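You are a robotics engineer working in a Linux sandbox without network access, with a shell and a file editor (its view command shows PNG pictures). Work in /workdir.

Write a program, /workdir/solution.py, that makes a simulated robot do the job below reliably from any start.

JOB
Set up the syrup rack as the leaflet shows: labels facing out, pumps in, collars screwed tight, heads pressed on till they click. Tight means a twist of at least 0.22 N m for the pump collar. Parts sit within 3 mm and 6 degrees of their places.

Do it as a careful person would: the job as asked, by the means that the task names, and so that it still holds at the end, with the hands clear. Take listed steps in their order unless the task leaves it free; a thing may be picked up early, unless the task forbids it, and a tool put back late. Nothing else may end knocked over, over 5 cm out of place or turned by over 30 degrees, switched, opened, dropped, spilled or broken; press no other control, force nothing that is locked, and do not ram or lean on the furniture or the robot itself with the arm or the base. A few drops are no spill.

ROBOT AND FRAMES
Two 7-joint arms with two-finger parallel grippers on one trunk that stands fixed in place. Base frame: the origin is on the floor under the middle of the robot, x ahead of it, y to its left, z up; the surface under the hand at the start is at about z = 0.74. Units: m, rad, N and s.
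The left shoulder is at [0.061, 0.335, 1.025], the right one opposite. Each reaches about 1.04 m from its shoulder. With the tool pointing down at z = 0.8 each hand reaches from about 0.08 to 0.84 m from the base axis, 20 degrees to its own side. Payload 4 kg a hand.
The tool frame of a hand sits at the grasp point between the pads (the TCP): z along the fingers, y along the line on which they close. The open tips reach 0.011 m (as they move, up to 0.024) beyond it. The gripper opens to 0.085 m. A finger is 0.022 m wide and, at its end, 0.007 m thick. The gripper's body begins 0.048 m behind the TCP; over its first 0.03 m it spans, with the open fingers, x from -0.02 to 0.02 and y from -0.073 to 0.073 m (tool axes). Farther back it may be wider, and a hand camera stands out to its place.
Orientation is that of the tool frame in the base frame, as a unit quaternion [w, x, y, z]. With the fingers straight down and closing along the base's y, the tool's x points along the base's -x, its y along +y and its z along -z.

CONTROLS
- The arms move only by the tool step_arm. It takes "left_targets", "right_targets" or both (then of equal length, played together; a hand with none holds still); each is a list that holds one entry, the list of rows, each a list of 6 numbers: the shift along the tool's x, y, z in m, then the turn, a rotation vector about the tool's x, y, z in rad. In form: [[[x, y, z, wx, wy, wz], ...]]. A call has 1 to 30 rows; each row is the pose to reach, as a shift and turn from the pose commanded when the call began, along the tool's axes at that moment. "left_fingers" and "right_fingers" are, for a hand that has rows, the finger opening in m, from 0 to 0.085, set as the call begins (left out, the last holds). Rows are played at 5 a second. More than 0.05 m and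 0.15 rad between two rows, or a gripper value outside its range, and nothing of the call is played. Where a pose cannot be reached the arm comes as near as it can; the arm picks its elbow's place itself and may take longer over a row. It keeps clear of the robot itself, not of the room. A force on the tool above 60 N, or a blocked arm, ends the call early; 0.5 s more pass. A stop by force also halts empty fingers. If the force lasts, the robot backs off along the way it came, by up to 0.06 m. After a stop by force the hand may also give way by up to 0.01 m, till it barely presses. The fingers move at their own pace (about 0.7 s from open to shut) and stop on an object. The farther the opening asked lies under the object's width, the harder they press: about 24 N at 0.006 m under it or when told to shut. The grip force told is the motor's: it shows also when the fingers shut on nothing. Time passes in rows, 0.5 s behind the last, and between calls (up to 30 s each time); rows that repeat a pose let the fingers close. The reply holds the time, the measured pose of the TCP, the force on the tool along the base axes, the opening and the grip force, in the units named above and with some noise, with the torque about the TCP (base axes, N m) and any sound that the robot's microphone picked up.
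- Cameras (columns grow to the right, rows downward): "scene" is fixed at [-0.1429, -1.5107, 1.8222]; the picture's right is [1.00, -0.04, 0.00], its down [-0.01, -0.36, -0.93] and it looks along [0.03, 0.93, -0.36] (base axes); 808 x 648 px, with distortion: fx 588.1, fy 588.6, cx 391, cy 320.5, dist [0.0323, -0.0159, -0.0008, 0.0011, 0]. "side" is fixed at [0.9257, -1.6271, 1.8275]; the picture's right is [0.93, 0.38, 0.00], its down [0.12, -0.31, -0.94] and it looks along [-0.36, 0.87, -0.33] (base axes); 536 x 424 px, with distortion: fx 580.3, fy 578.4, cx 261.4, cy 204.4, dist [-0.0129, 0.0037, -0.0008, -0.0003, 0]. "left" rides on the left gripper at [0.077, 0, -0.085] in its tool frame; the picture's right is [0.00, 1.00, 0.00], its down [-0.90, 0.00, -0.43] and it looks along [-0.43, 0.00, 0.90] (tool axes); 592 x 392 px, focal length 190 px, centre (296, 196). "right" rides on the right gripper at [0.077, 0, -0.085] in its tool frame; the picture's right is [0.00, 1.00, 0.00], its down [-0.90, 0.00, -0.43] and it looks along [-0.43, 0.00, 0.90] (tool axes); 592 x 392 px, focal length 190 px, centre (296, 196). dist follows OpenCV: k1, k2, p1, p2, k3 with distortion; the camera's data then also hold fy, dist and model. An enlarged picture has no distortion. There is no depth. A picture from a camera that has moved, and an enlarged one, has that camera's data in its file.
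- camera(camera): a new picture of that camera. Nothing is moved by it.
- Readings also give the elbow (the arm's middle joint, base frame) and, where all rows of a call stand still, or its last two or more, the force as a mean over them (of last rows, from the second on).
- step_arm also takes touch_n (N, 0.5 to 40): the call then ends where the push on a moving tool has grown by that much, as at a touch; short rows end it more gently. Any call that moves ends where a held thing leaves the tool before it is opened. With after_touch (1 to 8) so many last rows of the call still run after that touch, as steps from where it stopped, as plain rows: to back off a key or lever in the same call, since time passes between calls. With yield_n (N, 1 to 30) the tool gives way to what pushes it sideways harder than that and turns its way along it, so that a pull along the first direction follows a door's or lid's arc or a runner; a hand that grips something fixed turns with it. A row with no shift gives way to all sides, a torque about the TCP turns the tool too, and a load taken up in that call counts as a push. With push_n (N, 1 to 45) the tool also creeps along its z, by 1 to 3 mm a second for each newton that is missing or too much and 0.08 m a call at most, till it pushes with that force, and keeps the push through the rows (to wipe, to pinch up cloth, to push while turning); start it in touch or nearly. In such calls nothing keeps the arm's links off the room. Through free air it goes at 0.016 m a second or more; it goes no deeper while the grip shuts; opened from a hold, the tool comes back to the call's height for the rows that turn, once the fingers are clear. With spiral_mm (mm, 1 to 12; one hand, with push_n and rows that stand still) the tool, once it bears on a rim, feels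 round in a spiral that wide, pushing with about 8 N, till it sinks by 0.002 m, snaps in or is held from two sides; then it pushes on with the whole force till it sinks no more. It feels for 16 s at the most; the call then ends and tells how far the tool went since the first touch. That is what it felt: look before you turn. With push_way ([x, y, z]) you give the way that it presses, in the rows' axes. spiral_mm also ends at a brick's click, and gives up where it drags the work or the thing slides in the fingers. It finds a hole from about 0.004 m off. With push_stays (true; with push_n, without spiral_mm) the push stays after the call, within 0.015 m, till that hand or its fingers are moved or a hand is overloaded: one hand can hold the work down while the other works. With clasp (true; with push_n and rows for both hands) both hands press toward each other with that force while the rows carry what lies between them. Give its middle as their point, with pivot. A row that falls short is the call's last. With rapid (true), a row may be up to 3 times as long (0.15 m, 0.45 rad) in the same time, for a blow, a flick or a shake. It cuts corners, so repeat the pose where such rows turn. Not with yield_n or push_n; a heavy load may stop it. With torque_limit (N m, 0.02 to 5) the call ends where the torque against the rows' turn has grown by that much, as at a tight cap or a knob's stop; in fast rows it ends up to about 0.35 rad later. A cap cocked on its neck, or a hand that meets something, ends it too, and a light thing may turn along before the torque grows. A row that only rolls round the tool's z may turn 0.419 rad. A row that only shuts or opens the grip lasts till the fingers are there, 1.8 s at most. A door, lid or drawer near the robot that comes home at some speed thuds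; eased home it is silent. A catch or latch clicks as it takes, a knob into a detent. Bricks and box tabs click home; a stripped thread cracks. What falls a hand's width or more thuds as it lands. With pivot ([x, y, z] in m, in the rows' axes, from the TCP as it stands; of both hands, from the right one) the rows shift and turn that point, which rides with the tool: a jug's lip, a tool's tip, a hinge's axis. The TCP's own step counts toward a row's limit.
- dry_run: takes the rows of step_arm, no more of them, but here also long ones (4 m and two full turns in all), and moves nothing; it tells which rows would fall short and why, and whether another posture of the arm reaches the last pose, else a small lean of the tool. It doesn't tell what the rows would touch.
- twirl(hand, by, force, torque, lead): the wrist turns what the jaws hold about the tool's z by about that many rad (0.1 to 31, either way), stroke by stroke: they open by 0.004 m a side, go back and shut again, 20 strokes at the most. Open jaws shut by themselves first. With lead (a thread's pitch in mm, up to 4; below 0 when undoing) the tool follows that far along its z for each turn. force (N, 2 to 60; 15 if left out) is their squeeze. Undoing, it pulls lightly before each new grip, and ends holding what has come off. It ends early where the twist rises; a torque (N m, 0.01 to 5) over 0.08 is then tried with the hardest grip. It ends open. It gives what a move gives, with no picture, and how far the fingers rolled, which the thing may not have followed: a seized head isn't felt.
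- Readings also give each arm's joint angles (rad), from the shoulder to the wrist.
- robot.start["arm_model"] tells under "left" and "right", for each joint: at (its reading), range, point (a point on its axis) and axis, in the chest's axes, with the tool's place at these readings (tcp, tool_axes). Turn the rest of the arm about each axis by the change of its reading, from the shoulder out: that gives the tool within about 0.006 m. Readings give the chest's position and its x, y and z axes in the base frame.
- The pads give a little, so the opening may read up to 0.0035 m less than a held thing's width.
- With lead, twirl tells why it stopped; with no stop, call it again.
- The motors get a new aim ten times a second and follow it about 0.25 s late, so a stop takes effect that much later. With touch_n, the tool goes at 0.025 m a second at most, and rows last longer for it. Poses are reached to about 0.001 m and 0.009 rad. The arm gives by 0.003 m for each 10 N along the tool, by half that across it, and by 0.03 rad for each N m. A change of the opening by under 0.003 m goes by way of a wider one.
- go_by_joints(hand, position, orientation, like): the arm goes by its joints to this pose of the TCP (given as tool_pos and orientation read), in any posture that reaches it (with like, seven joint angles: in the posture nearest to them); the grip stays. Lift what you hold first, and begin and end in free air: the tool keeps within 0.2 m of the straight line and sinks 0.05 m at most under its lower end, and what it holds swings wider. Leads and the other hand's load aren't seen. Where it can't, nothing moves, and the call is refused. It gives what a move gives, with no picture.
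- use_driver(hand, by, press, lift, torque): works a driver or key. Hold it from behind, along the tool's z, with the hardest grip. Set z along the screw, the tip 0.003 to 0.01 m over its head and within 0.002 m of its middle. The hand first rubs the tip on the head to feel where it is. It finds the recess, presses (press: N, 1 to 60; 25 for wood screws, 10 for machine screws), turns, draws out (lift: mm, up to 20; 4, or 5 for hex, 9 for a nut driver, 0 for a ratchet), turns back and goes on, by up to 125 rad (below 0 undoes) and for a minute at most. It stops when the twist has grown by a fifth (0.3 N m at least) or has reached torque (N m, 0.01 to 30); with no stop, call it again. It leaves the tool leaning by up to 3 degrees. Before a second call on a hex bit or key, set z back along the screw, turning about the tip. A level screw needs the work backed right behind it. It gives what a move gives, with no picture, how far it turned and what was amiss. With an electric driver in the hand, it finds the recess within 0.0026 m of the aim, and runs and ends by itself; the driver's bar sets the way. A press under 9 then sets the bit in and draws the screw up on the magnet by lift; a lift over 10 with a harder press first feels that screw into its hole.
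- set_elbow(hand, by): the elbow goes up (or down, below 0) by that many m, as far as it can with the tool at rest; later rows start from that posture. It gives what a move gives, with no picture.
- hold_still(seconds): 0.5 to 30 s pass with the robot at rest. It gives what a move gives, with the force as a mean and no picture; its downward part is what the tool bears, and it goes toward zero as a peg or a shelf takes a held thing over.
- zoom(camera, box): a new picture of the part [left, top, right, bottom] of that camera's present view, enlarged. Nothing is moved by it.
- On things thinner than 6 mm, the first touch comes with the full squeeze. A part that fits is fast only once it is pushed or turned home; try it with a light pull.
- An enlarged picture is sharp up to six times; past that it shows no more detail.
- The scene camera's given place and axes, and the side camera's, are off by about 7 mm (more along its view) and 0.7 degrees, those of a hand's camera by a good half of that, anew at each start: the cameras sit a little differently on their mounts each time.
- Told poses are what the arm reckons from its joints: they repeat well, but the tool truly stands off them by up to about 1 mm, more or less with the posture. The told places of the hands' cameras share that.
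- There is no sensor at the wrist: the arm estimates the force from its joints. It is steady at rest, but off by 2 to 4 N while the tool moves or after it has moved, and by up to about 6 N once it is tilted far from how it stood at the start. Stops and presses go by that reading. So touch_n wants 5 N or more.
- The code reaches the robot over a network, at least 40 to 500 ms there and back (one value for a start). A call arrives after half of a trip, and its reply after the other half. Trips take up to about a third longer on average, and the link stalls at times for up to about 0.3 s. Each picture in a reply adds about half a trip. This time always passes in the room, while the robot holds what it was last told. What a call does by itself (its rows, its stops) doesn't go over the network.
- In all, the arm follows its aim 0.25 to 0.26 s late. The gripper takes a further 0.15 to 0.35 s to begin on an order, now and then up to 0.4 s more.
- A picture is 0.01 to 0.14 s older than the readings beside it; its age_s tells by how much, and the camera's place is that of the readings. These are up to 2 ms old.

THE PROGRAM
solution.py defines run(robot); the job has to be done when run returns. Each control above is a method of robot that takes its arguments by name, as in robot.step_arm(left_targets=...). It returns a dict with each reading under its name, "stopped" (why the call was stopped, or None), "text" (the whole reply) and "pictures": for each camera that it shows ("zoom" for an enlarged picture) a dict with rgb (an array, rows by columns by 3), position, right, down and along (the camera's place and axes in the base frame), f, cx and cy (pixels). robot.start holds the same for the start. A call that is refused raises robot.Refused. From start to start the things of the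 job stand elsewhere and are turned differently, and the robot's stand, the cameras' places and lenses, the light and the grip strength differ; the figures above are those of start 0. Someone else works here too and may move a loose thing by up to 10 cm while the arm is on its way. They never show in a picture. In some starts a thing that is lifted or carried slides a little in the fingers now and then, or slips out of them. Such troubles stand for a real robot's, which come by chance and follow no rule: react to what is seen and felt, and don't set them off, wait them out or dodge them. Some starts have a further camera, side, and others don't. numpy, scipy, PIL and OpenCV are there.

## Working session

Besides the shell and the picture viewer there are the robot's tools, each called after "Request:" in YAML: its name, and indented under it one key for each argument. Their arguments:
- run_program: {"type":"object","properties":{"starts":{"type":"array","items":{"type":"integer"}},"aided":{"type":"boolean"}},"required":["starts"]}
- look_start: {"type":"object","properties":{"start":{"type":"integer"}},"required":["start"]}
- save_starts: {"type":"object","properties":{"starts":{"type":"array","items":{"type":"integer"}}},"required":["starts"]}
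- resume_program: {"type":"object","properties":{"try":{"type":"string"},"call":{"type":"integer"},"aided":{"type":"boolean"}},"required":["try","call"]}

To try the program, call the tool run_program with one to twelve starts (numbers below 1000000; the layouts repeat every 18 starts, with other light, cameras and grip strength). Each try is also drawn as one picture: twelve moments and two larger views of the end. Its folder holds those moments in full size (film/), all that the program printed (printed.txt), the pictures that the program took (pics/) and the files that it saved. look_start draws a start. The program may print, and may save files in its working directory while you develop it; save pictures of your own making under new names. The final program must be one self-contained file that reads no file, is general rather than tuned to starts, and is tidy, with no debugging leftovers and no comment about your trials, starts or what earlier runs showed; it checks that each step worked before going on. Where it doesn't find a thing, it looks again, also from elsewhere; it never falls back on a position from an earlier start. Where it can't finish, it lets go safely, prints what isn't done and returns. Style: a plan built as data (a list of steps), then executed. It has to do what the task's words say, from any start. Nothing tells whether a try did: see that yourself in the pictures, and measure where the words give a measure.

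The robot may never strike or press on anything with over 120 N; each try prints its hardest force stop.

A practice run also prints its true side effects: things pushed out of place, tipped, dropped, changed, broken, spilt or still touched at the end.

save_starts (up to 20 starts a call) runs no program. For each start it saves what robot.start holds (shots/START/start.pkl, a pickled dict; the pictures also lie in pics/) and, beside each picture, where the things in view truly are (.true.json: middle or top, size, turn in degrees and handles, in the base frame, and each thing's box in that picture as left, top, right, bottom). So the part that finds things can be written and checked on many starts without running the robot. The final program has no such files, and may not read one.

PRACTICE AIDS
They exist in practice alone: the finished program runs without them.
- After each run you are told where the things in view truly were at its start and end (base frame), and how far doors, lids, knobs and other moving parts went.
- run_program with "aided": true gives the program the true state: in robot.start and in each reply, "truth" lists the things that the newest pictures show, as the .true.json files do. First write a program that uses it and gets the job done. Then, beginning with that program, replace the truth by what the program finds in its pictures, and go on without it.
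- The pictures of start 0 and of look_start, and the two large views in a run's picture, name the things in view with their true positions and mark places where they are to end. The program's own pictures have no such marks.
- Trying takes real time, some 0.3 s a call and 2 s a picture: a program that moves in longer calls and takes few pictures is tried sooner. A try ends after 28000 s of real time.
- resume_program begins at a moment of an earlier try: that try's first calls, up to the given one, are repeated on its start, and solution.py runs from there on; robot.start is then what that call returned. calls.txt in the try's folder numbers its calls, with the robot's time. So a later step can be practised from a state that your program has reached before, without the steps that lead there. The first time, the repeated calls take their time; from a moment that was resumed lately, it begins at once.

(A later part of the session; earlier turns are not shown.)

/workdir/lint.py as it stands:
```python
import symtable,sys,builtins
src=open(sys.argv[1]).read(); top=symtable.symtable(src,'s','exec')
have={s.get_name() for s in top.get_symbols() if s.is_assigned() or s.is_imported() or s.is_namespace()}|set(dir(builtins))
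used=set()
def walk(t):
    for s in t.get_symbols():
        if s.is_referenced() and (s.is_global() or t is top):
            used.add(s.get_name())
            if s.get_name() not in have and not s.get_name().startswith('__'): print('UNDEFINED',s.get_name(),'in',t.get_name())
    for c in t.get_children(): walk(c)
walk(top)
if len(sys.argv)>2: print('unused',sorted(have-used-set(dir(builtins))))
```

```bash
cd /workdir && cat build.sh && wc -l src/*.py && cat src/00_head.py src/10_arm.py
```

```text
#!/bin/bash
cd /workdir; cat src/*.py "$@" > solution.py; cat src/*.py > lib.py
python3 lint.py solution.py
   93 src/00_head.py
  186 src/10_arm.py
  128 src/20_vision.py
  197 src/30_shapes.py
   87 src/35_parts.py
  121 src/40_find.py
  241 src/50_plan.py
  135 src/60_scene.py
  216 src/70_hands.py
  207 src/80_job.py
 1611 total
"""Sets up the syrup rack as its leaflet shows: bottles, pump stems, collars, heads, tags.

The rack stands at the edge of the arms' reach, so parts are taken with a leaning hand whose
camera looks down on them. Each part is measured before it is gripped, in the fingers, and in
its place.
"""
from contextlib import suppress
from dataclasses import dataclass
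from functools import cache, cached_property
from itertools import cycle

import cv2
import numpy as np
from scipy.spatial import ConvexHull, Delaunay
from scipy.spatial.transform import Rotation

TABLE_Z = 0.74
UP = np.array([0.0, 0.0, 1.0])
OPEN = 0.085


# ---------------------------------------------------------------------------- poses

def turn(vector):
    vector = np.asarray(vector, float)
    return Rotation.from_rotvec(vector.reshape(-1, 3)).as_matrix().reshape(vector.shape + (3,))


def turn_of(matrix):
    return Rotation.from_matrix(matrix).as_rotvec()


def pose(position, axes=np.eye(3)):
    position, axes = np.asarray(position, float), np.asarray(axes, float)
    out = np.zeros(np.broadcast_shapes(position.shape[:-1], axes.shape[:-2]) + (4, 4))
    out[..., :3, :3], out[..., :3, 3], out[..., 3, 3] = axes, position, 1.0
    return out


def upright(x, y, z, yaw=0.0):
    return pose([x, y, z], turn(UP * yaw))


def inverse(frame):
    return np.linalg.inv(frame)


def apply(frame, points):
    points = np.asarray(points, float)
    if points.ndim == 1:
        return frame[..., :3, :3] @ points + frame[..., :3, 3]
    return points @ np.swapaxes(frame[..., :3, :3], -1, -2) + frame[..., None, :3, 3]


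def shifted(frame, shift):
    return pose(frame[..., :3, 3] + shift, frame[..., :3, :3])


def turned_about(frame, point, vector):
    spin = turn(vector)
    return pose(point - spin @ point, spin) @ frame


def wrap(angle, period=2 * np.pi):
    return (angle + period / 2) % period - period / 2


def yaw_of(frame):
    return np.arctan2(frame[..., 1, 0] - frame[..., 0, 1], frame[..., 0, 0] + frame[..., 1, 1])


def tilt_of(frame):
    return np.arccos(np.clip(frame[..., 2, 2], -1, 1))


def length(vectors):
    return np.linalg.norm(vectors, axis=-1)


def unit(vectors):
    return vectors / np.maximum(length(vectors), 1e-12)[..., None]


def leaning(heading, lean):
    """Tool axes that point down and out along a heading, with the camera on the upper side."""
    heading, lean = np.broadcast_arrays(heading, lean)
    return (turn(heading[..., None] * UP) @ turn(lean[..., None] * np.array([0.0, -1.0, 0.0]))
            @ np.diag([1.0, -1.0, -1.0]))


class Setback(Exception):
    """A step did not go as planned; it may be tried again."""


# ---------------------------------------------------------------------------- arms

ROW_SHIFT, ROW_TURN = 0.046, 0.14
ELBOW_UP = [0.0, 0.0, 0.0, 1.8, 0.0, 0.9, 0.0]
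WRIST_TO_TCP, UPPER_ARM, FOREARM = 0.3095, 0.4208, 0.3143


class Arm:
    """One arm: its readings, its kinematics and the rows that move it."""

    def __init__(self, rig, name):
        start = rig.robot.start
        model = start["arm_model"][name]
        chest = pose(start["chest position"], np.array(start["chest axes"]).T)
        self.rig, self.name = rig, name
        self.zero, self.limits = np.array(model["at"]), np.array(model["range"])
        self.points = apply(chest, model["point"])
        self.axes = unit(np.array(model["axis"]) @ chest[:3, :3].T)
        self.crosses = np.cross(np.eye(3), self.axes[:, None])
        self.tip = chest @ pose(model["tcp"], Rotation.from_matrix(np.array(model["tool_axes"]).T).as_matrix())
        self.shoulder = np.r_[self.points[0, :2], self.points[1, 2]]
        self.side = np.sign(self.shoulder[1])
        self.aim = self.tool
        self.mount = np.zeros(6)
        self.home = pose([0.36, 0.57 * self.side, TABLE_Z + 0.36], leaning(0.5 * self.side, 0.3))

    def reading(self, key):
        return np.array(self.rig.reply[f"{self.name}_{key}"], float)

    @property
    def tool(self):
        return pose(self.reading("tool_pos"), Rotation.from_quat(np.roll(self.reading("orientation"), -1)).as_matrix())

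    @property
    def joints(self):
        return self.reading("joint angles")

    @property
    def gap(self):
        return float(self.reading("finger_gap"))

    @property
    def force(self):
        return self.reading("ft_force")

    def chain(self, joints):
        """Tool pose, joint places and joint axes for joint angles of shape (n, 7)."""
        angles = (joints - self.zero)[..., None, None]
        spins = np.eye(3) + np.sin(angles) * self.crosses + (1 - np.cos(angles)) * (self.crosses @ self.crosses)
        links = pose(self.points - (spins @ self.points[..., None])[..., 0], spins)
        for i in range(1, 7):
            links[:, i] = links[:, i - 1] @ links[:, i]
        points = (links[..., :3, :3] @ self.points[..., None])[..., 0] + links[..., :3, 3]
        return links[:, 6] @ self.tip, points, (links[..., :3, :3] @ self.axes[..., None])[..., 0]

    def follow(self, joints, paths):
        """Joint angles (n, steps, 7) along tool paths (n, steps, 4, 4), and whether each path is kept to."""
        joints = np.tile(joints, (len(paths), 1)) if np.ndim(joints) == 1 else joints
        track, kept = [], np.ones(len(paths), bool)
        for goal in np.swapaxes(paths, 0, 1):
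            for share in (0.5, 1.0, 1.0):
                tool, points, axes = self.chain(joints)
                jacobian = np.concatenate([np.cross(axes, tool[:, None, :3, 3] - points), axes], -1)
                error = np.c_[goal[:, :3, 3] - tool[:, :3, 3],
                              np.cross(tool[:, :3, :3], goal[:, :3, :3], axis=1).sum(-1) / 2]
                normal = np.swapaxes(jacobian, 1, 2) @ jacobian + 1e-5 * np.eye(6)
                step = (jacobian @ np.linalg.solve(normal, error[..., None]))[..., 0]
                joints = joints + share * np.clip(step, -1, 1)
            kept &= abs(step).max(1) < 0.06
            kept &= ((joints > self.limits[:, 0] + 0.06) & (joints < self.limits[:, 1] - 0.06)).all(1)
            track.append(joints)
        return np.stack(track, 1), kept

    def wrist(self, tools):
        return tools[..., :3, 3] - WRIST_TO_TCP * tools[..., :3, 2] - self.shoulder

    def coordinates(self, tool):
        """Place, lean and twist of a tool pose; paths straight in these keep the last joint in its range."""
        back = -tool[:3, 2]
        swing = unit(np.cross(UP, back)) * np.arccos(np.clip(back[2], -1, 1))
        flat = turn(-swing) @ tool[:3, 0]
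        wrist = self.wrist(tool)
        bearing = np.arctan2(wrist[1], wrist[0])
        return np.r_[tool[:3, 3], swing, bearing + wrap(np.arctan2(flat[1], flat[0]) - bearing)]

    def path(self, stops, speed=1.0):
        """Tool poses, one per row, through the stops; the first stop is where the path begins."""
        rows = []
        for first, last in zip(stops, stops[1:]):
            a, b = self.coordinates(first), self.coordinates(last)
            angle = np.hypot(length(b[3:6] - a[3:6]), b[6] - a[6]) + abs(np.cross(a[3:6], b[3:6])[2]) / 2
            count = int(np.ceil(max(length(b[:3] - a[:3]) / ROW_SHIFT, angle / ROW_TURN, 0.01) / speed))
            way = a + (b - a) * np.linspace(0, 1, count + 1)[1:, None]
            rows.append(pose(way[:, :3], turn(way[:, 3:6]) @ leaning(way[:, 6], 0.0)))
        return np.concatenate(rows)

    def rows(self, poses):
        steps = inverse(self.aim) @ np.asarray(poses)
        return [np.c_[steps[:, :3, 3], turn_of(steps[:, :3, :3])].tolist()]

    def play(self, poses, fingers=None, **options):
        return self.rig.play({self: poses}, {self: fingers}, **options)

    def go(self, *stops, speed=1.0, rest=0, **options):
        rows = self.path([self.aim, *stops], speed)
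        return self.play(list(rows) + [rows[-1]] * rest, **options)

    def exact(self, goal):
        """The aim that brings the measured tool pose to the goal."""
        return goal @ inverse(self.tool) @ self.aim

    def settle(self, goal):
        """Brings the measured tool pose closely to a goal nearby."""
        for _ in range(3):
            stop = self.go(self.exact(goal), speed=0.4, rest=1)
            miss = inverse(goal) @ self.tool
            if stop or length(miss[:3, 3]) < 0.0006 and length(turn_of(miss[:3, :3])) < 0.007:
                break
        return stop

    def set_fingers(self, gap):
        return self.play([self.aim], gap)

    def go_by_joints(self, goal):
        """Goes to a pose in the posture with the elbow up; tells whether that could be done."""
        quaternion = np.roll(Rotation.from_matrix(goal[:3, :3]).as_quat(), 1)
        try:
            self.rig.reply = self.rig.robot.go_by_joints(hand=self.name, position=goal[:3, 3].tolist(),
                                                         orientation=quaternion.tolist(), like=ELBOW_UP)
        except self.rig.robot.Refused:
            return False
        self.aim = self.tool
        return length(self.aim[:3, 3] - goal[:3, 3]) < 0.01

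    def picture(self):
        return self.rig.robot.camera(camera=self.name)["pictures"][self.name]

    def look(self, point=None, span=None):
        """The hand camera's whole view, or the part that reaches as far as the span around a point."""
        if point is None:
            return View(self.picture(), self.mount, self.gap)
        whole = self.rig.robot.start["pictures"][self.name]
        full = np.array(np.shape(whole["rgb"])[1::-1])
        local = apply(inverse(self.tool @ CAMERA @ mounted(self.mount)), point)
        scale = whole["f"] / max(local[2], 0.02)
        size = (full * np.clip(2 * span * scale / full[1], 0.18, 0.9)).astype(int)
        corner = np.clip((full - size) / 2 + scale * local[:2], 0, full - size).astype(int)
        reply = self.rig.robot.zoom(camera=self.name, box=np.r_[corner, corner + size].tolist())
        return View(reply["pictures"]["zoom"], self.mount, self.gap)


class Rig:
    """The robot's two arms and its newest readings."""

    def __init__(self, robot):
        self.robot, self.reply, self.sounds = robot, robot.start, []
        self.arms = [Arm(self, "left"), Arm(self, "right")]

    def other(self, arm):
        return self.arms[1 - self.arms.index(arm)]

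    def play(self, paths, fingers=None, **options):
        """Plays tool poses on one arm or both; returns why the move ended early, or None."""
        count = max(len(poses) for poses in paths.values())
        paths = {arm: list(poses) + [poses[-1]] * (count - len(poses)) for arm, poses in paths.items()}
        for begin in range(0, count, 30):
            call = dict(options)
            for arm, poses in paths.items():
                call[arm.name + "_targets"] = arm.rows(poses[begin:begin + 30])
                if begin == 0 and fingers and fingers.get(arm) is not None:
                    call[arm.name + "_fingers"] = float(np.clip(fingers[arm], 0, OPEN))
            self.reply = self.robot.step_arm(**call)
            self.sounds.append(str(self.reply.get("heard", "")))
            stop = self.reply["stopped"] or next((key for key in self.reply if "out of reach" in key), None)
            for arm, poses in paths.items():
                if stop or "push_n" in options:
                    arm.aim = arm.tool
                else:
                    aim = poses[begin:begin + 30][-1]
                    miss = inverse(aim) @ arm.tool
                    arm.aim = aim @ pose(0.25 * miss[:3, 3], turn(0.25 * turn_of(miss[:3, :3])))
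            if stop:
                return stop
        return None
```

```bash
cd /workdir && cat src/20_vision.py src/30_shapes.py
```

```text
# ---------------------------------------------------------------------------- cameras

CAMERA = pose([0.0769, 0.0, -0.0844], turn([0.0, -0.4445, 0.0]) @ turn(UP * np.pi / 2))
MOUNT_SPREAD = np.array([0.003, 0.003, 0.005, 0.006, 0.006, 0.006])

# Straight edges of the open gripper's outline, for the finger at +y (tool frame, mm).
GRIPPER_EDGES = np.array([
    [-10.99, 42.69, 8.33, -10.98, 42.64, -25.21], [9.94, 50.32, 8.95, 9.67, 43.83, 9.35],
    [5.99, 42.44, 10.82, -6.01, 42.30, 10.51], [17.27, 29.42, -66.82, 17.33, 38.58, -56.05],
    [-11.68, 61.50, -42.37, -11.97, 59.75, -57.12], [12.02, 70.52, -64.05, 12.03, 73.25, -42.70],
    [7.16, 66.27, -33.09, 6.91, 61.27, -31.02], [7.35, 55.47, -22.47, 6.82, 55.77, -8.77],
    [10.21, 11.30, -48.20, 10.09, 6.90, -48.28]]).reshape(-1, 2, 3) / 1000


def mounted(mount):
    return pose(mount[:3], turn(mount[3:6]))


class View:
    """A hand camera's picture, with the camera's place corrected for its mount."""

    def __init__(self, picture, mount, gap):
        axes = np.stack([picture["right"], picture["down"], picture["along"]], 1)
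        told = pose(picture["position"], Rotation.from_matrix(axes).as_matrix())
        self.tool, self.gap = told @ inverse(CAMERA), gap
        self.frame = told @ mounted(mount)
        self.eye = self.frame[:3, 3]
        self.focal, self.centre = picture["f"], np.array([picture["cx"], picture["cy"]]) - 0.5
        self.rgb = cv2.GaussianBlur(np.asarray(picture["rgb"], np.float32), (0, 0), 0.7)
        self.size = np.array(self.rgb.shape[1::-1])

    @cached_property
    def slopes(self):
        down, across = np.gradient(np.log(self.rgb + 25), axis=(0, 1))
        return across, down

    def project(self, points):
        local = (points - self.eye) @ self.frame[:3, :3]
        return self.centre + self.focal * local[..., :2] / np.maximum(local[..., 2:], 0.004)

    def ray(self, pixels):
        flat = (np.asarray(pixels, float) - self.centre) / self.focal
        return np.concatenate([flat, np.ones_like(flat[..., :1])], -1) @ self.frame[:3, :3].T

    def hit(self, pixels, height):
        """Where the pixels' rays meet the level plane at that height."""
        rays = self.ray(pixels)
        return self.eye + rays * ((height - self.eye[2]) / np.minimum(rays[..., 2:], -1e-3))

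    def shows(self, pixels, margin=1):
        return ((pixels >= margin) & (pixels <= self.size - 1 - margin)).all(-1)


def sample(image, pixels, how=cv2.INTER_LINEAR):
    grid = np.asarray(pixels, np.float32)
    if grid.ndim == 2:
        return sample(image, grid[None], how)[0]
    return cv2.remap(image, grid, None, how, borderMode=cv2.BORDER_REPLICATE)


def peaks(strength, offsets, weight=1.0):
    """Offset and height of the best peak in each row of edge strengths."""
    before, here, after = strength[:, :-2], strength[:, 1:-1], strength[:, 2:]
    score = np.where((here > before) & (here >= after), (strength * weight)[:, 1:-1], 0)
    row, at = np.arange(len(strength)), score.argmax(1)
    a, b, c = before[row, at], here[row, at], after[row, at]
    fine = np.clip(0.5 * (a - c) / np.minimum(a - 2 * b + c, -1e-9), -1, 1)
    return offsets[at + 1] + fine * (offsets[1] - offsets[0]), np.where(score[row, at] > 0, b, 0)


def best_shift(strength, offsets, jacobian, spread, count=500):
    """The change of parameters that lays the most outline points on edges, by shrinking random search."""
    random = np.random.default_rng(0)
    mean, scatter = np.zeros(len(spread)), np.diag(np.square(spread))
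    step = offsets[1] - offsets[0]
    for blur in np.geomspace(max(len(offsets) / 16, 1), 0.8, 6):
        soft = np.pad(cv2.GaussianBlur(strength, (0, 1), blur), ((0, 0), (1, 1)))
        tries = random.multivariate_normal(mean, scatter, count)
        at = np.clip(np.round((tries @ jacobian.T - offsets[0]) / step).astype(int) + 1, 0, len(offsets) + 1)
        good = tries[np.argsort(-soft[np.arange(len(soft)), at].sum(1))[:count // 12]]
        mean, scatter = good.mean(0), 1.3 * np.atleast_2d(np.cov(good.T))
    return mean


def robust_step(jacobian, misses, weights, offset, spread, scale):
    """Gauss-Newton step that shrugs off outliers and holds the parameters near their first guess."""
    step, prior = np.zeros(len(spread)), 1 / np.square(spread)
    for widen in (3, 2, 1, 1):
        share = weights / (1 + ((misses - jacobian @ step) / (scale * widen)) ** 2) ** 2 / scale ** 2
        step = np.linalg.solve((jacobian.T * share) @ jacobian + np.diag(prior),
                               (jacobian.T * share) @ misses - prior * offset)
    return step


def calibrate_mount(pictures):
    """How the hand camera sits on its mount, from the open gripper's outline; also the share of edges found."""
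    counts = np.maximum(4, (length(GRIPPER_EDGES[:, 1] - GRIPPER_EDGES[:, 0]) * 1000).astype(int).clip(0, 20))
    points = np.concatenate([np.linspace(a, b, n) for (a, b), n in zip(GRIPPER_EDGES, counts)])
    ahead = points + np.repeat(GRIPPER_EDGES[:, 1] - GRIPPER_EDGES[:, 0], counts, 0) * 0.01
    mirror = np.array([1, -1, 1])
    points, ahead = np.r_[points, ahead * mirror], np.r_[ahead, points * mirror]
    views = [View(picture, np.zeros(6), OPEN) for picture in pictures]

    def pixels(mount, where):
        local = apply(inverse(CAMERA @ mounted(mount)), where)
        return np.concatenate([view.centre + view.focal * local[:, :2] / local[:, 2:] for view in views])

    mount = np.zeros(6)
    for reach, share in ((26, 1.0), (8, 0.4), (3, 0), (2, 0), (2, 0)):
        at = pixels(mount, points)
        normals = unit(pixels(mount, ahead) - at) @ np.array([[0, 1], [-1, 0]])
        jacobian = np.stack([((pixels(mount + 1e-5 * e, points) - at) * normals).sum(1) / 1e-5 for e in np.eye(6)], 1)
        offsets = np.arange(-reach, reach + 0.1, 0.5)
        lines = np.split(at[:, None] + normals[:, None] * offsets[:, None], len(views))
        grey = np.concatenate([sample(v.rgb.mean(-1), line, cv2.INTER_CUBIC) for v, line in zip(views, lines)])
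        inside = np.concatenate([v.shows(line) for v, line in zip(views, lines)])
        if share:
            rise = np.gradient(np.log(grey.clip(0) + 10), axis=1).clip(0) * inside
            mount += best_shift(rise / (rise + 0.1), offsets, jacobian, MOUNT_SPREAD * share, 700)
        else:
            misses, height = peaks(np.gradient(grey, axis=1), offsets)
            found = (height > 3) & inside.all(1)
            with_bias = np.c_[jacobian, np.ones(len(misses))]
            step = robust_step(with_bias, misses, 0.3 * found, np.r_[mount, 0], np.r_[MOUNT_SPREAD, 0.3], 0.35)
            mount += step[:6]
    return mount, np.mean(found & (abs(misses - with_bias @ step) < 0.6))


# ---------------------------------------------------------------------------- shapes

def ring(radius, height, sides=36):
    angles = np.arange(sides) * 2 * np.pi / sides
    return np.c_[radius * np.cos(angles), radius * np.sin(angles), np.full(sides, height)]


def oblong(x, y, half_x, half_y, height):
    return np.array([[x + a * half_x, y + b * half_y, height] for a, b in ((1, 1), (-1, 1), (-1, -1), (1, -1))])


class Solid:
    """A convex piece of a thing, from its corners in mm."""

    def __init__(self, corners, turned=False, traced=True):
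        self.corners, self.turned, self.traced = np.concatenate(corners) / 1000, turned, traced
        self.planes = np.unique(ConvexHull(self.corners).equations.round(6), axis=0)
        low, high = self.corners.min(0), self.corners.max(0)
        self.middle, self.half = (low + high) / 2, (high - low) / 2

    def distance(self, points):
        """Signed distance from the box or cylinder that holds the piece."""
        off = abs(points - self.middle)
        if self.turned:
            off = np.stack([np.hypot(off[..., 0], off[..., 1]), off[..., 2]], -1) - self.half[1:]
        else:
            off = off - self.half
        return length(off.clip(0)) + off.max(-1).clip(None, 0)

    def hides(self, points, eye, swell):
        near = points @ self.planes[:, :3].T + self.planes[:, 3] - swell
        far = self.planes[:, :3] @ eye + self.planes[:, 3] - swell
        cross = near / np.where(near == far, 1e-12, near - far)
        enter = np.where(near >= far, cross, 0).max(1).clip(0)
        return enter < np.where(near < far, cross, 1).min(1).clip(None, 1)


def lathe(*profile, traced=True):
    return Solid([ring(radius, height) for radius, height in profile], True, traced)


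def block(x, y, half_x, half_y, foot, top, traced=True):
    return Solid([oblong(x, y, half_x, half_y, foot), oblong(x, y, half_x, half_y, top)], traced=traced)


def rounded_square(half, radius, height):
    arc = ring(radius, 0, 16)
    return np.concatenate([corner + arc[(arc[:, :2] * corner[:2] > -1e-6).all(1)]
                           for corner in oblong(0, 0, half - radius, half - radius, height)])


def pipe(radius, *ends):
    way = unit(np.subtract(ends[1], ends[0]))
    section = ring(radius, 0, 12) @ np.stack([np.cross([0, 1, 0], way), [0, 1, 0], way])
    return Solid([section + end for end in ends])


class Shape:
    """A thing's solids, and the loops (mm) that show on its upper faces. Its front looks along -x."""

    def __init__(self, solids, loops=(), spacing=0.002):
        self.solids, self.loops, self.spacing = solids, [np.asarray(loop) / 1000 for loop in loops], spacing
        self.corners = np.concatenate([solid.corners for solid in solids])
        self.middle = (self.corners.min(0) + self.corners.max(0)) / 2
        self.radius = length(self.corners - self.middle).max()


def finger_tip(gap):
    """How far beyond the TCP the fingers end at that opening."""
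    return np.sqrt(0.0572 ** 2 - (gap / 2 - 0.005) ** 2) - 0.0325


def gripper_balls(gap):
    """The hand as balls (x, y, z, radius) in its tool frame."""
    half, tip, shut = gap / 2, finger_tip(gap), 1 - gap / OPEN
    knuckle = (0.062 - 0.006 * shut ** 2, -0.090 + 0.024 * shut)
    rods = [((-0.0072, 0, 0.0072), (half + 0.0038, tip - 0.0038), (half + 0.0038, tip - 0.034), 0.0038, 6),
            ((0,), (half + 0.0075, tip - 0.017), (half + 0.0075, tip - 0.038), 0.007, 4),
            ((0,), (half + 0.016, tip - 0.049), (half + 0.016, tip - 0.049), 0.009, 1),
            ((-0.011, 0.011), (half + 0.008, tip - 0.046), (0.0132, -0.0805), 0.008, 6),
            ((-0.006, 0.006), (half + 0.0245, tip - 0.052), knuckle, 0.0075, 5)]
    finger = np.array([[x, y, z, radius] for xs, a, b, radius, count in rods for x in xs
                       for y, z in np.linspace(a, b, count)])
    palm = [[0, y, -0.068, 0.02] for y in (-0.015, 0.015)] + [[0, 0, -0.105, 0.04]]
    wrist = [[0, 0, z, 0.048] for z in np.linspace(-0.14, -WRIST_TO_TCP, 5)]
    camera = [[0.082, 0, -0.096, 0.024], [0.06, 0, -0.12, 0.016]] + [[0.06, y, -0.153, 0.026] for y in (-0.027, 0.027)]
    return np.concatenate([finger, finger * [1, -1, 1, 1], palm, wrist, camera])


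def balls_in_view(gap):
    balls = gripper_balls(gap)
    return balls[(balls[:, 0] < 0.03) & (balls[:, 2] > -0.11)]


def behind_hand(view, points, swell=0.0015):
    balls = balls_in_view(view.gap)
    centres, sights = apply(view.tool, balls[:, :3]) - view.eye, points - view.eye
    along = unit(sights) @ centres.T
    nearest = np.clip(along, 0, length(sights)[:, None])
    return (length(centres) ** 2 - nearest * (2 * along - nearest) < (balls[:, 3] + swell) ** 2).any(1)


def behind(shape, frame, eye, points, swell):
    back = inverse(frame)
    points, eye = apply(back, points), apply(back, eye)
    sights = unit(points - eye)
    near = length(np.cross(sights, shape.middle - eye)) < shape.radius + abs(swell)
    hidden = np.zeros(len(points), bool)
    if near.any():
        hidden[near] = np.any([solid.hides(points[near], eye, swell) for solid in shape.solids], 0)
    return hidden


def in_sight(view, points, screens=()):
    seen = view.shows(view.project(points), 2) & ~behind_hand(view, points)
    for thing in screens:
        seen[seen] = ~behind(thing.shape, thing.frame, view.eye, points[seen], 0.0015)
    return seen


def trace(loops, spacing):
    """Evenly spaced points along closed loops, and the loops' directions there."""
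    points, ways = [], []
    for loop in loops:
        sides = np.roll(loop, -1, 0) - loop
        ends = np.cumsum(length(sides))
        count = max(6, int(ends[-1] / spacing))
        marks = (np.arange(count) + 0.5) * ends[-1] / count
        at = np.searchsorted(ends, marks)
        ways.append(unit(sides[at]))
        points.append(loop[at] + sides[at] - ways[-1] * (ends[at] - marks)[:, None])
    return np.concatenate(points), np.concatenate(ways)


def outline(shape, frame, view, screens=()):
    """Points (thing's frame) on the edges that a view shows of a thing, and the edges' normals in the picture."""
    loops = [loop for loop in shape.loops if apply(inverse(frame), view.eye)[2] > loop[0, 2]]
    for solid in shape.solids:
        if solid.traced:
            flat = view.project(apply(frame, solid.corners)).astype(np.float32)
            loops.append(solid.corners[cv2.convexHull(flat, returnPoints=False)[:, 0]])
    spacing = max(shape.spacing, 1.5 * length(apply(frame, shape.middle) - view.eye) / view.focal)
    points, ways = trace(loops, spacing)
    placed = apply(frame, points)
    seen = in_sight(view, placed, screens) & ~behind(shape, frame, view.eye, placed, -0.0002)
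    along = view.project(apply(frame, points[seen] + 1e-4 * ways[seen])) - view.project(placed[seen])
    return points[seen], unit(along) @ np.array([[0, 1], [-1, 0]])


def edge_strength(view, pixels, normals, offsets):
    """How sharply the colour changes along each normal, from 0 to 1; edges that run another way count little."""
    lines = pixels[:, None] + normals[:, None] * offsets[:, None]
    across, down = (sample(slope, lines, cv2.INTER_CUBIC) for slope in view.slopes)
    nx, ny = normals[:, :1, None], normals[:, 1:, None]
    change = (length(across * nx + down * ny) - length(across * ny - down * nx)).clip(0) * view.shows(lines)
    return change / (change + 0.06)


def fit(shape, guess, views, spread, basis=None, screens=(), reach=0.004):
    """Lays a thing's outline on the edges in the views.

    The pose may shift along and turn about the axes of the basis by about the spread; edges are
    looked for as far as the reach. Returns the pose and the share of its outline that lies on edges.
    """
    basis = pose(guess[:3, 3]) if basis is None else basis
    spread, state = np.maximum(spread, 1e-6), np.zeros(6)
    inner, match = inverse(basis) @ guess, 0.0

    def placed(change):
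        return basis @ mounted(change) @ inner

    for searching, share in ((True, 1.0), (False, 0.2), (False, 0.1)):
        frame, strengths, jacobians, grains = placed(state), [], [], []
        nudged = np.stack([placed(state + 1e-5 * e) for e in np.eye(6)])
        sizes = [length(apply(frame, shape.middle) - view.eye) / view.focal for view in views]
        span = max(reach * share, 2.5 * min(sizes))
        offsets = np.linspace(-span, span, int(np.clip(4 * span / min(sizes), 11, 91)))
        for view, size in zip(views, sizes):
            points, normals = outline(shape, frame, view, screens)
            if len(points):
                pixels = view.project(apply(frame, points))
                strengths.append(edge_strength(view, pixels, normals, offsets / size))
                jacobians.append(((view.project(apply(nudged, points)) - pixels) * normals).sum(-1).T * size / 1e-5)
                grains.append(np.full(len(points), 0.0002 + 0.5 * size))
        if sum(map(len, grains)) < 10:
            return guess, 0.0
        strength, jacobian, grain = np.concatenate(strengths), np.concatenate(jacobians), np.concatenate(grains)
        if searching:
            state += best_shift(strength, offsets, jacobian, spread)
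        else:
            misses, height = peaks(strength, offsets, np.exp(-0.5 * (offsets / span) ** 2))
            step = robust_step(jacobian, misses, height * (height > 0.2), state, spread, grain)
            state += step
            match = np.mean(np.clip(4 * height - 0.8, 0, 1) * (abs(misses - jacobian @ step) < 2 * grain))
    return placed(state), float(match)
```

```bash
cd /workdir && cat src/35_parts.py src/40_find.py
```

```text
POCKET_YS = 0.090 * np.array([1.5, 0.5, -0.5, -1.5])
SLOT_X, RACK_TOP, POCKET_FLOOR, SLOT_FLOOR = -0.0603, 0.032, 0.006, 0.019
NECK_TOP, STEM_TOP, STAND_TOP, TAG_FOOT = 0.1325, 0.0442, 0.1284, 0.004
STAND_HOLES = oblong(0, 0, 0.035, 0.030, STAND_TOP)
HOLDER_YS = 0.078 * np.array([1.5, 0.5, -0.5, -1.5])

RACK = Shape([block(-18, 0, 58.6, 180, 0, 30, traced=False)],
             [oblong(-18, 0, 58.6, 180, 32)]
             + [oblong(x, y, half_x, half_y, z) for y in POCKET_YS * 1000 for x, half_x, half_y, z in (
                 (0, 27.35, 27.35, 32), (0, 25.75, 25.75, 30.2), (-60.3, 4.9, 24, 32), (-60.3, 3.35, 22.4, 30.2))],
             spacing=0.006)
STAND = Shape([block(0, 0, 57, 51, 0, 128.2, traced=False)],
              [oblong(0, 0, 57, 51, 128.4)]
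              + [hole + loop for hole in STAND_HOLES * 1000 for loop in (ring(13.4, 1), ring(6, 43))], spacing=0.004)
HOLDER = Shape([block(0, 0, 14.5, 150, 0, 11.8, traced=False)],
               [oblong(0, 0, 14.5, 150, 12)] + [oblong(0, y, 3, 22, 42) for y in HOLDER_YS * 1000], spacing=0.004)
BOTTLE = Shape([Solid([rounded_square(23.5, 4.5, 0), rounded_square(24.5, 5.5, 2), rounded_square(24.5, 5.5, 98),
                       rounded_square(22.9, 3.9, 101.9), rounded_square(19.6, 0.6, 103.5)]),
                lathe((22, 103.5), (19.3, 108), (13.5, 112.5), traced=False),
                lathe((13.5, 112.5), (14, 118), (14, 129), (13.4, 132.5))],
               [ring(10.36, 131.8), ring(13.4, 132.5)], spacing=0.003)
STEM = Shape([lathe((13.4, 0), (13.4, 2)), lathe((6.05, 2), (6.05, 42.7), (4.55, 44.2)),
              lathe((9, 0), (9, -35), (2.5, -46)), lathe((2.5, -46), (2.5, -120.5))], spacing=0.0015)
COLLAR = Shape([lathe((18.6, 0), (18.6, 16.6), (17.2, 18))], [ring(6.68, 18), ring(17.2, 18)], spacing=0.0015)
HEAD = Shape([lathe((15, 12), (15, 22), (13.2, 24)), lathe((11, 0), (11, 12)),
              pipe(3.5, (-14, 0, 16.5), (-36.8, 0, 15)), pipe(3.4, (-36.8, 0, 15), (-40, 0, 9.5))],
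             [ring(13.2, 24)], spacing=0.0015)
TAG = Shape([block(0, 0, 3, 22, 0, 38)], [oblong(0, 0, 3, 22, 38)], spacing=0.0015)

# Room left for the leaflet and the wall behind the rack, and for whatever lies past the stem stand.
LEAFLET = Shape([block(5, -15, 8, 222, -5, 305)])
LEAFLET_ON_RACK = pose([0.057, 0, 0.002], turn([0, np.radians(30), 0]))
BACKDROP = Shape([block(325, 0, 50, 1500, 0, 1500), block(190, -15, 85, 222, 0, 90), block(230, -15, 45, 222, 0, 200)])
NEIGHBOURS = Shape([block(15, -385, 125, 300, 0, 112), block(235, -505, 115, 300, 0, 300),
                    block(0, -615, 190, 300, 0, 230), block(-150, -460, 40, 300, 0, 25)])


@dataclass(frozen=True, eq=False)
class Kind:
    """How a kind of part looks, is gripped and goes in. Heights are in the part's own frame."""
    name: str
    shape: Shape
    colour: str
    width: float            # between the pads
    grip_height: float      # where the pads meet its axis
    grip_floor: float       # the fingers stay above this
    lift: float             # straight up by this much, it is clear of what it stood in
    depth: float            # it goes this far into or onto its seat before it bears
    standoff: float         # held back by this much, it leaves its seat in view
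    period: float           # its outline repeats after this turn; 0 if it is round
    leans: tuple            # of the hand, in degrees, the best first

    @property
    def round(self):
        return self.period == 0


KINDS = {kind.name: kind for kind in (
    Kind("bottle", BOTTLE, "flavour", width=0.028, grip_height=0.126, grip_floor=0.1145, lift=0.040, depth=0.026,
         standoff=0.0, period=np.pi / 2, leans=(30, 36, 24, 42, 18, 48, 55, 10, 0)),
    Kind("stem", STEM, "white", width=0.012, grip_height=0.031, grip_floor=0.008, lift=0.133, depth=0.1205,
         standoff=0.045, period=0, leans=(42, 36, 48, 30, 55, 62, 70)),
    Kind("collar", COLLAR, "brass", width=0.0375, grip_height=0.013, grip_floor=0.0025, lift=0.030, depth=0.0507,
         standoff=0.035, period=0, leans=(32, 27, 38, 22, 44, 16, 50, 8, 0)),
    Kind("head", HEAD, "black", width=0.030, grip_height=0.017, grip_floor=0.003, lift=0.030, depth=0.005,
         standoff=0.032, period=2 * np.pi, leans=(30, 24, 36, 42, 18, 48, 13, 7, 0)),
    Kind("tag", TAG, "flavour", width=0.044, grip_height=0.031, grip_floor=0.018, lift=0.030, depth=0.013,
         standoff=0.02, period=np.pi, leans=(48, 53, 43, 58)))}


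@dataclass(eq=False)
class Thing:
    """Something on the table, and its pose as last measured."""
    shape: Shape
    frame: np.ndarray
    kind: Kind = None
    flavour: str = None
    label_votes: np.ndarray = None      # of a bottle, for each side from its front on

    @property
    def position(self):
        return self.frame[:3, 3]

    @property
    def middle(self):
        return apply(self.frame, self.shape.middle)

# ---------------------------------------------------------------------------- finding things

CELL = 0.002
TABLE_GRID = np.stack(np.meshgrid(np.arange(0.16, 1.1, CELL), np.arange(-0.75, 0.8, CELL), [TABLE_Z],
                                  indexing="ij"), -1)[:, :, 0].astype(np.float32)
HUES = {"caramel": (20, 10), "banana": (45, 13), "cherry": (355, 14), "mint": (138, 30)}
LABEL = np.stack(np.meshgrid([-0.0245], np.linspace(-0.016, 0.016, 33), np.linspace(0.048, 0.077, 30)), -1)[:, 0]


def tone(rgb):
    """Hue in degrees, saturation and brightness of colours."""
    rgb = np.asarray(rgb, np.float32)
    return np.moveaxis(cv2.cvtColor(rgb.reshape(-1, 1, 3), cv2.COLOR_RGB2HSV).reshape(rgb.shape), -1, 0)


def silhouette(view, things, swell=0):
    mask = np.zeros(view.rgb.shape[:2], np.uint8)
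    for thing in things:
        for solid in thing.shape.solids:
            corners = view.project(apply(thing.frame, solid.corners)).clip(-9000, 9000)
            cv2.fillConvexPoly(mask, cv2.convexHull(corners.round().astype(np.int32)), 1)
    return cv2.dilate(mask, None, iterations=swell) > 0


def hand_silhouette(view):
    mask, balls = np.zeros(view.rgb.shape[:2], np.uint8), balls_in_view(view.gap)
    directions = unit(np.concatenate([ring(1, height, 8) for height in (-2.4, -0.4, 0.4, 2.4)]))
    for ball in balls:
        corners = view.project(apply(view.tool, ball[:3] + directions * (ball[3] + 0.0035)))
        cv2.fillConvexPoly(mask, cv2.convexHull(corners.round().astype(np.int32)), 1)
    return mask > 0


def likely_places(view, shape, least, screens, yaws=(0.0,)):
    """Upright poses at which a shape's level loops lie best on the picture's edges, the best first."""
    picture = np.log(view.rgb + 25)
    usable = np.pad(~(hand_silhouette(view) | silhouette(view, screens))[1:-1, 1:-1], 1).astype(np.float32)
    scores, total = np.zeros((len(yaws),) + TABLE_GRID.shape[:2], np.float32), 0
    half = int(shape.radius / CELL) + 2
    for height in {round(loop[0, 2], 2) for loop in shape.loops}:
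        loops = [loop for loop in shape.loops if round(loop[0, 2], 2) == height]
        pixels = view.project(TABLE_GRID + np.float32(UP * loops[0][0, 2]))
        gx, gy = np.gradient(sample(picture, pixels, cv2.INTER_CUBIC), axis=(0, 1))
        weight = sample(usable, pixels) / ((gx * gx + gy * gy).sum(-1) + 0.006)
        edges = [weight * (gx * gx - gy * gy).sum(-1), weight * (2 * gx * gy).sum(-1)]
        points, ways = trace(loops, CELL / 2)
        rarity = np.mean((ways @ ways.T) ** 2, 1) ** -0.5
        total += rarity.sum()
        for score, yaw in zip(scores, yaws):
            cells = tuple((half + points @ turn(UP * yaw).T / CELL).round().astype(int).T[:2])
            angle = 2 * (np.arctan2(ways[:, 0], -ways[:, 1]) + yaw)
            for edge, part in zip(edges, (np.cos(angle), np.sin(angle))):
                kernel = np.zeros((2 * half + 1,) * 2, np.float32)
                np.add.at(kernel, cells, part * rarity)
                score += cv2.filter2D(edge, -1, kernel, borderType=cv2.BORDER_CONSTANT)
    best = scores.max(0) / total
    tops = np.argwhere((best == cv2.dilate(best, np.ones((15, 15)))) & (best > least))
    tops = tops[np.argsort(-best[tuple(tops.T)])[:12]]
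    return [upright(*TABLE_GRID[i, j, :2], TABLE_Z, yaws[scores[:, i, j].argmax()]) for i, j in tops]


def colours_of(view, shape, frame, screens=()):
    """Hue, saturation and brightness of the pixels that show a thing."""
    mask = silhouette(view, [Thing(shape, frame)]) & ~hand_silhouette(view) & ~silhouette(view, screens)
    return tone(view.rgb[mask] if mask.any() else np.zeros((1, 3)))


def measure_standing(view, kind, position, screens=()):
    """The best fit of an upright part near that position, at any turn."""
    spread = np.array([0.002, 0.002, 0, 0, 0, 0 if kind.round else 0.12])
    yaws = [0.0] if kind.round else np.arange(0, kind.period - 0.01, np.radians(15))
    frame, _ = max((fit(kind.shape, upright(*position, yaw), [view], spread, screens=screens, reach=0.006)
                    for yaw in yaws), key=lambda found: found[1])
    return fit(kind.shape, frame, [view], spread * 0.5, screens=screens)


def flavour_of(hue, saturation):
    """The flavour whose colour most of the pixels have, or None."""
    shares = {name: np.mean((abs(wrap(hue - wanted, 360)) < width) & (saturation > 0.33))
              for name, (wanted, width) in HUES.items()}
    best = max(shares, key=shares.get)
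    return best if shares[best] > 0.22 else None


def recognise(view, kind, frame, screens):
    """The part at that pose, if the colours there fit its kind."""
    hue, saturation, brightness = colours_of(view, kind.shape, frame, screens)
    flavour = flavour_of(hue, saturation)
    fits = {"flavour": flavour is not None,
            "brass": flavour == "banana",
            "black": np.median(saturation) < 0.3 and np.percentile(brightness, 15) < 85,
            "white": np.median(saturation) < 0.3 and np.percentile(brightness, 80) > 110}[kind.colour]
    return Thing(kind.shape, frame, kind, flavour if kind.colour == "flavour" else None) if fits else None


def label_slant(frame, eye):
    """How steeply an eye looks onto a bottle's front."""
    return np.arcsin(-unit(apply(inverse(frame), eye) - LABEL.mean((0, 1)))[..., 0])


def shows_label(view, frame, screens):
    """Whether the front of a bottle at that pose bears the label; None where the view cannot tell."""
    points = apply(frame, LABEL.reshape(-1, 3))
    if label_slant(frame, view.eye) < np.radians(12) or not in_sight(view, points[::7], screens).all():
        return None
    _, saturation, brightness = tone(sample(view.rgb, view.project(points).reshape(*LABEL.shape[:2], 2)))
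    logs = np.log(brightness + 10)
    lettering = np.std(cv2.GaussianBlur(logs, (0, 0), 1) - cv2.GaussianBlur(logs, (0, 0), 5))
    if np.median(saturation) > 0.42 or lettering < 0.018:
        return False
    return True if np.median(saturation) < 0.3 and lettering > 0.035 else None


def looks_bare(view, spot, radius):
    points = spot + np.concatenate([ring(radius * share, 0, 24) for share in (0.15, 0.45, 0.75, 1.0)])
    if not in_sight(view, points).all():
        return False
    _, saturation, brightness = tone(sample(view.rgb, view.project(points)))
    return saturation.max() < 0.25 and brightness.min() > 0.62 * brightness.max()
```

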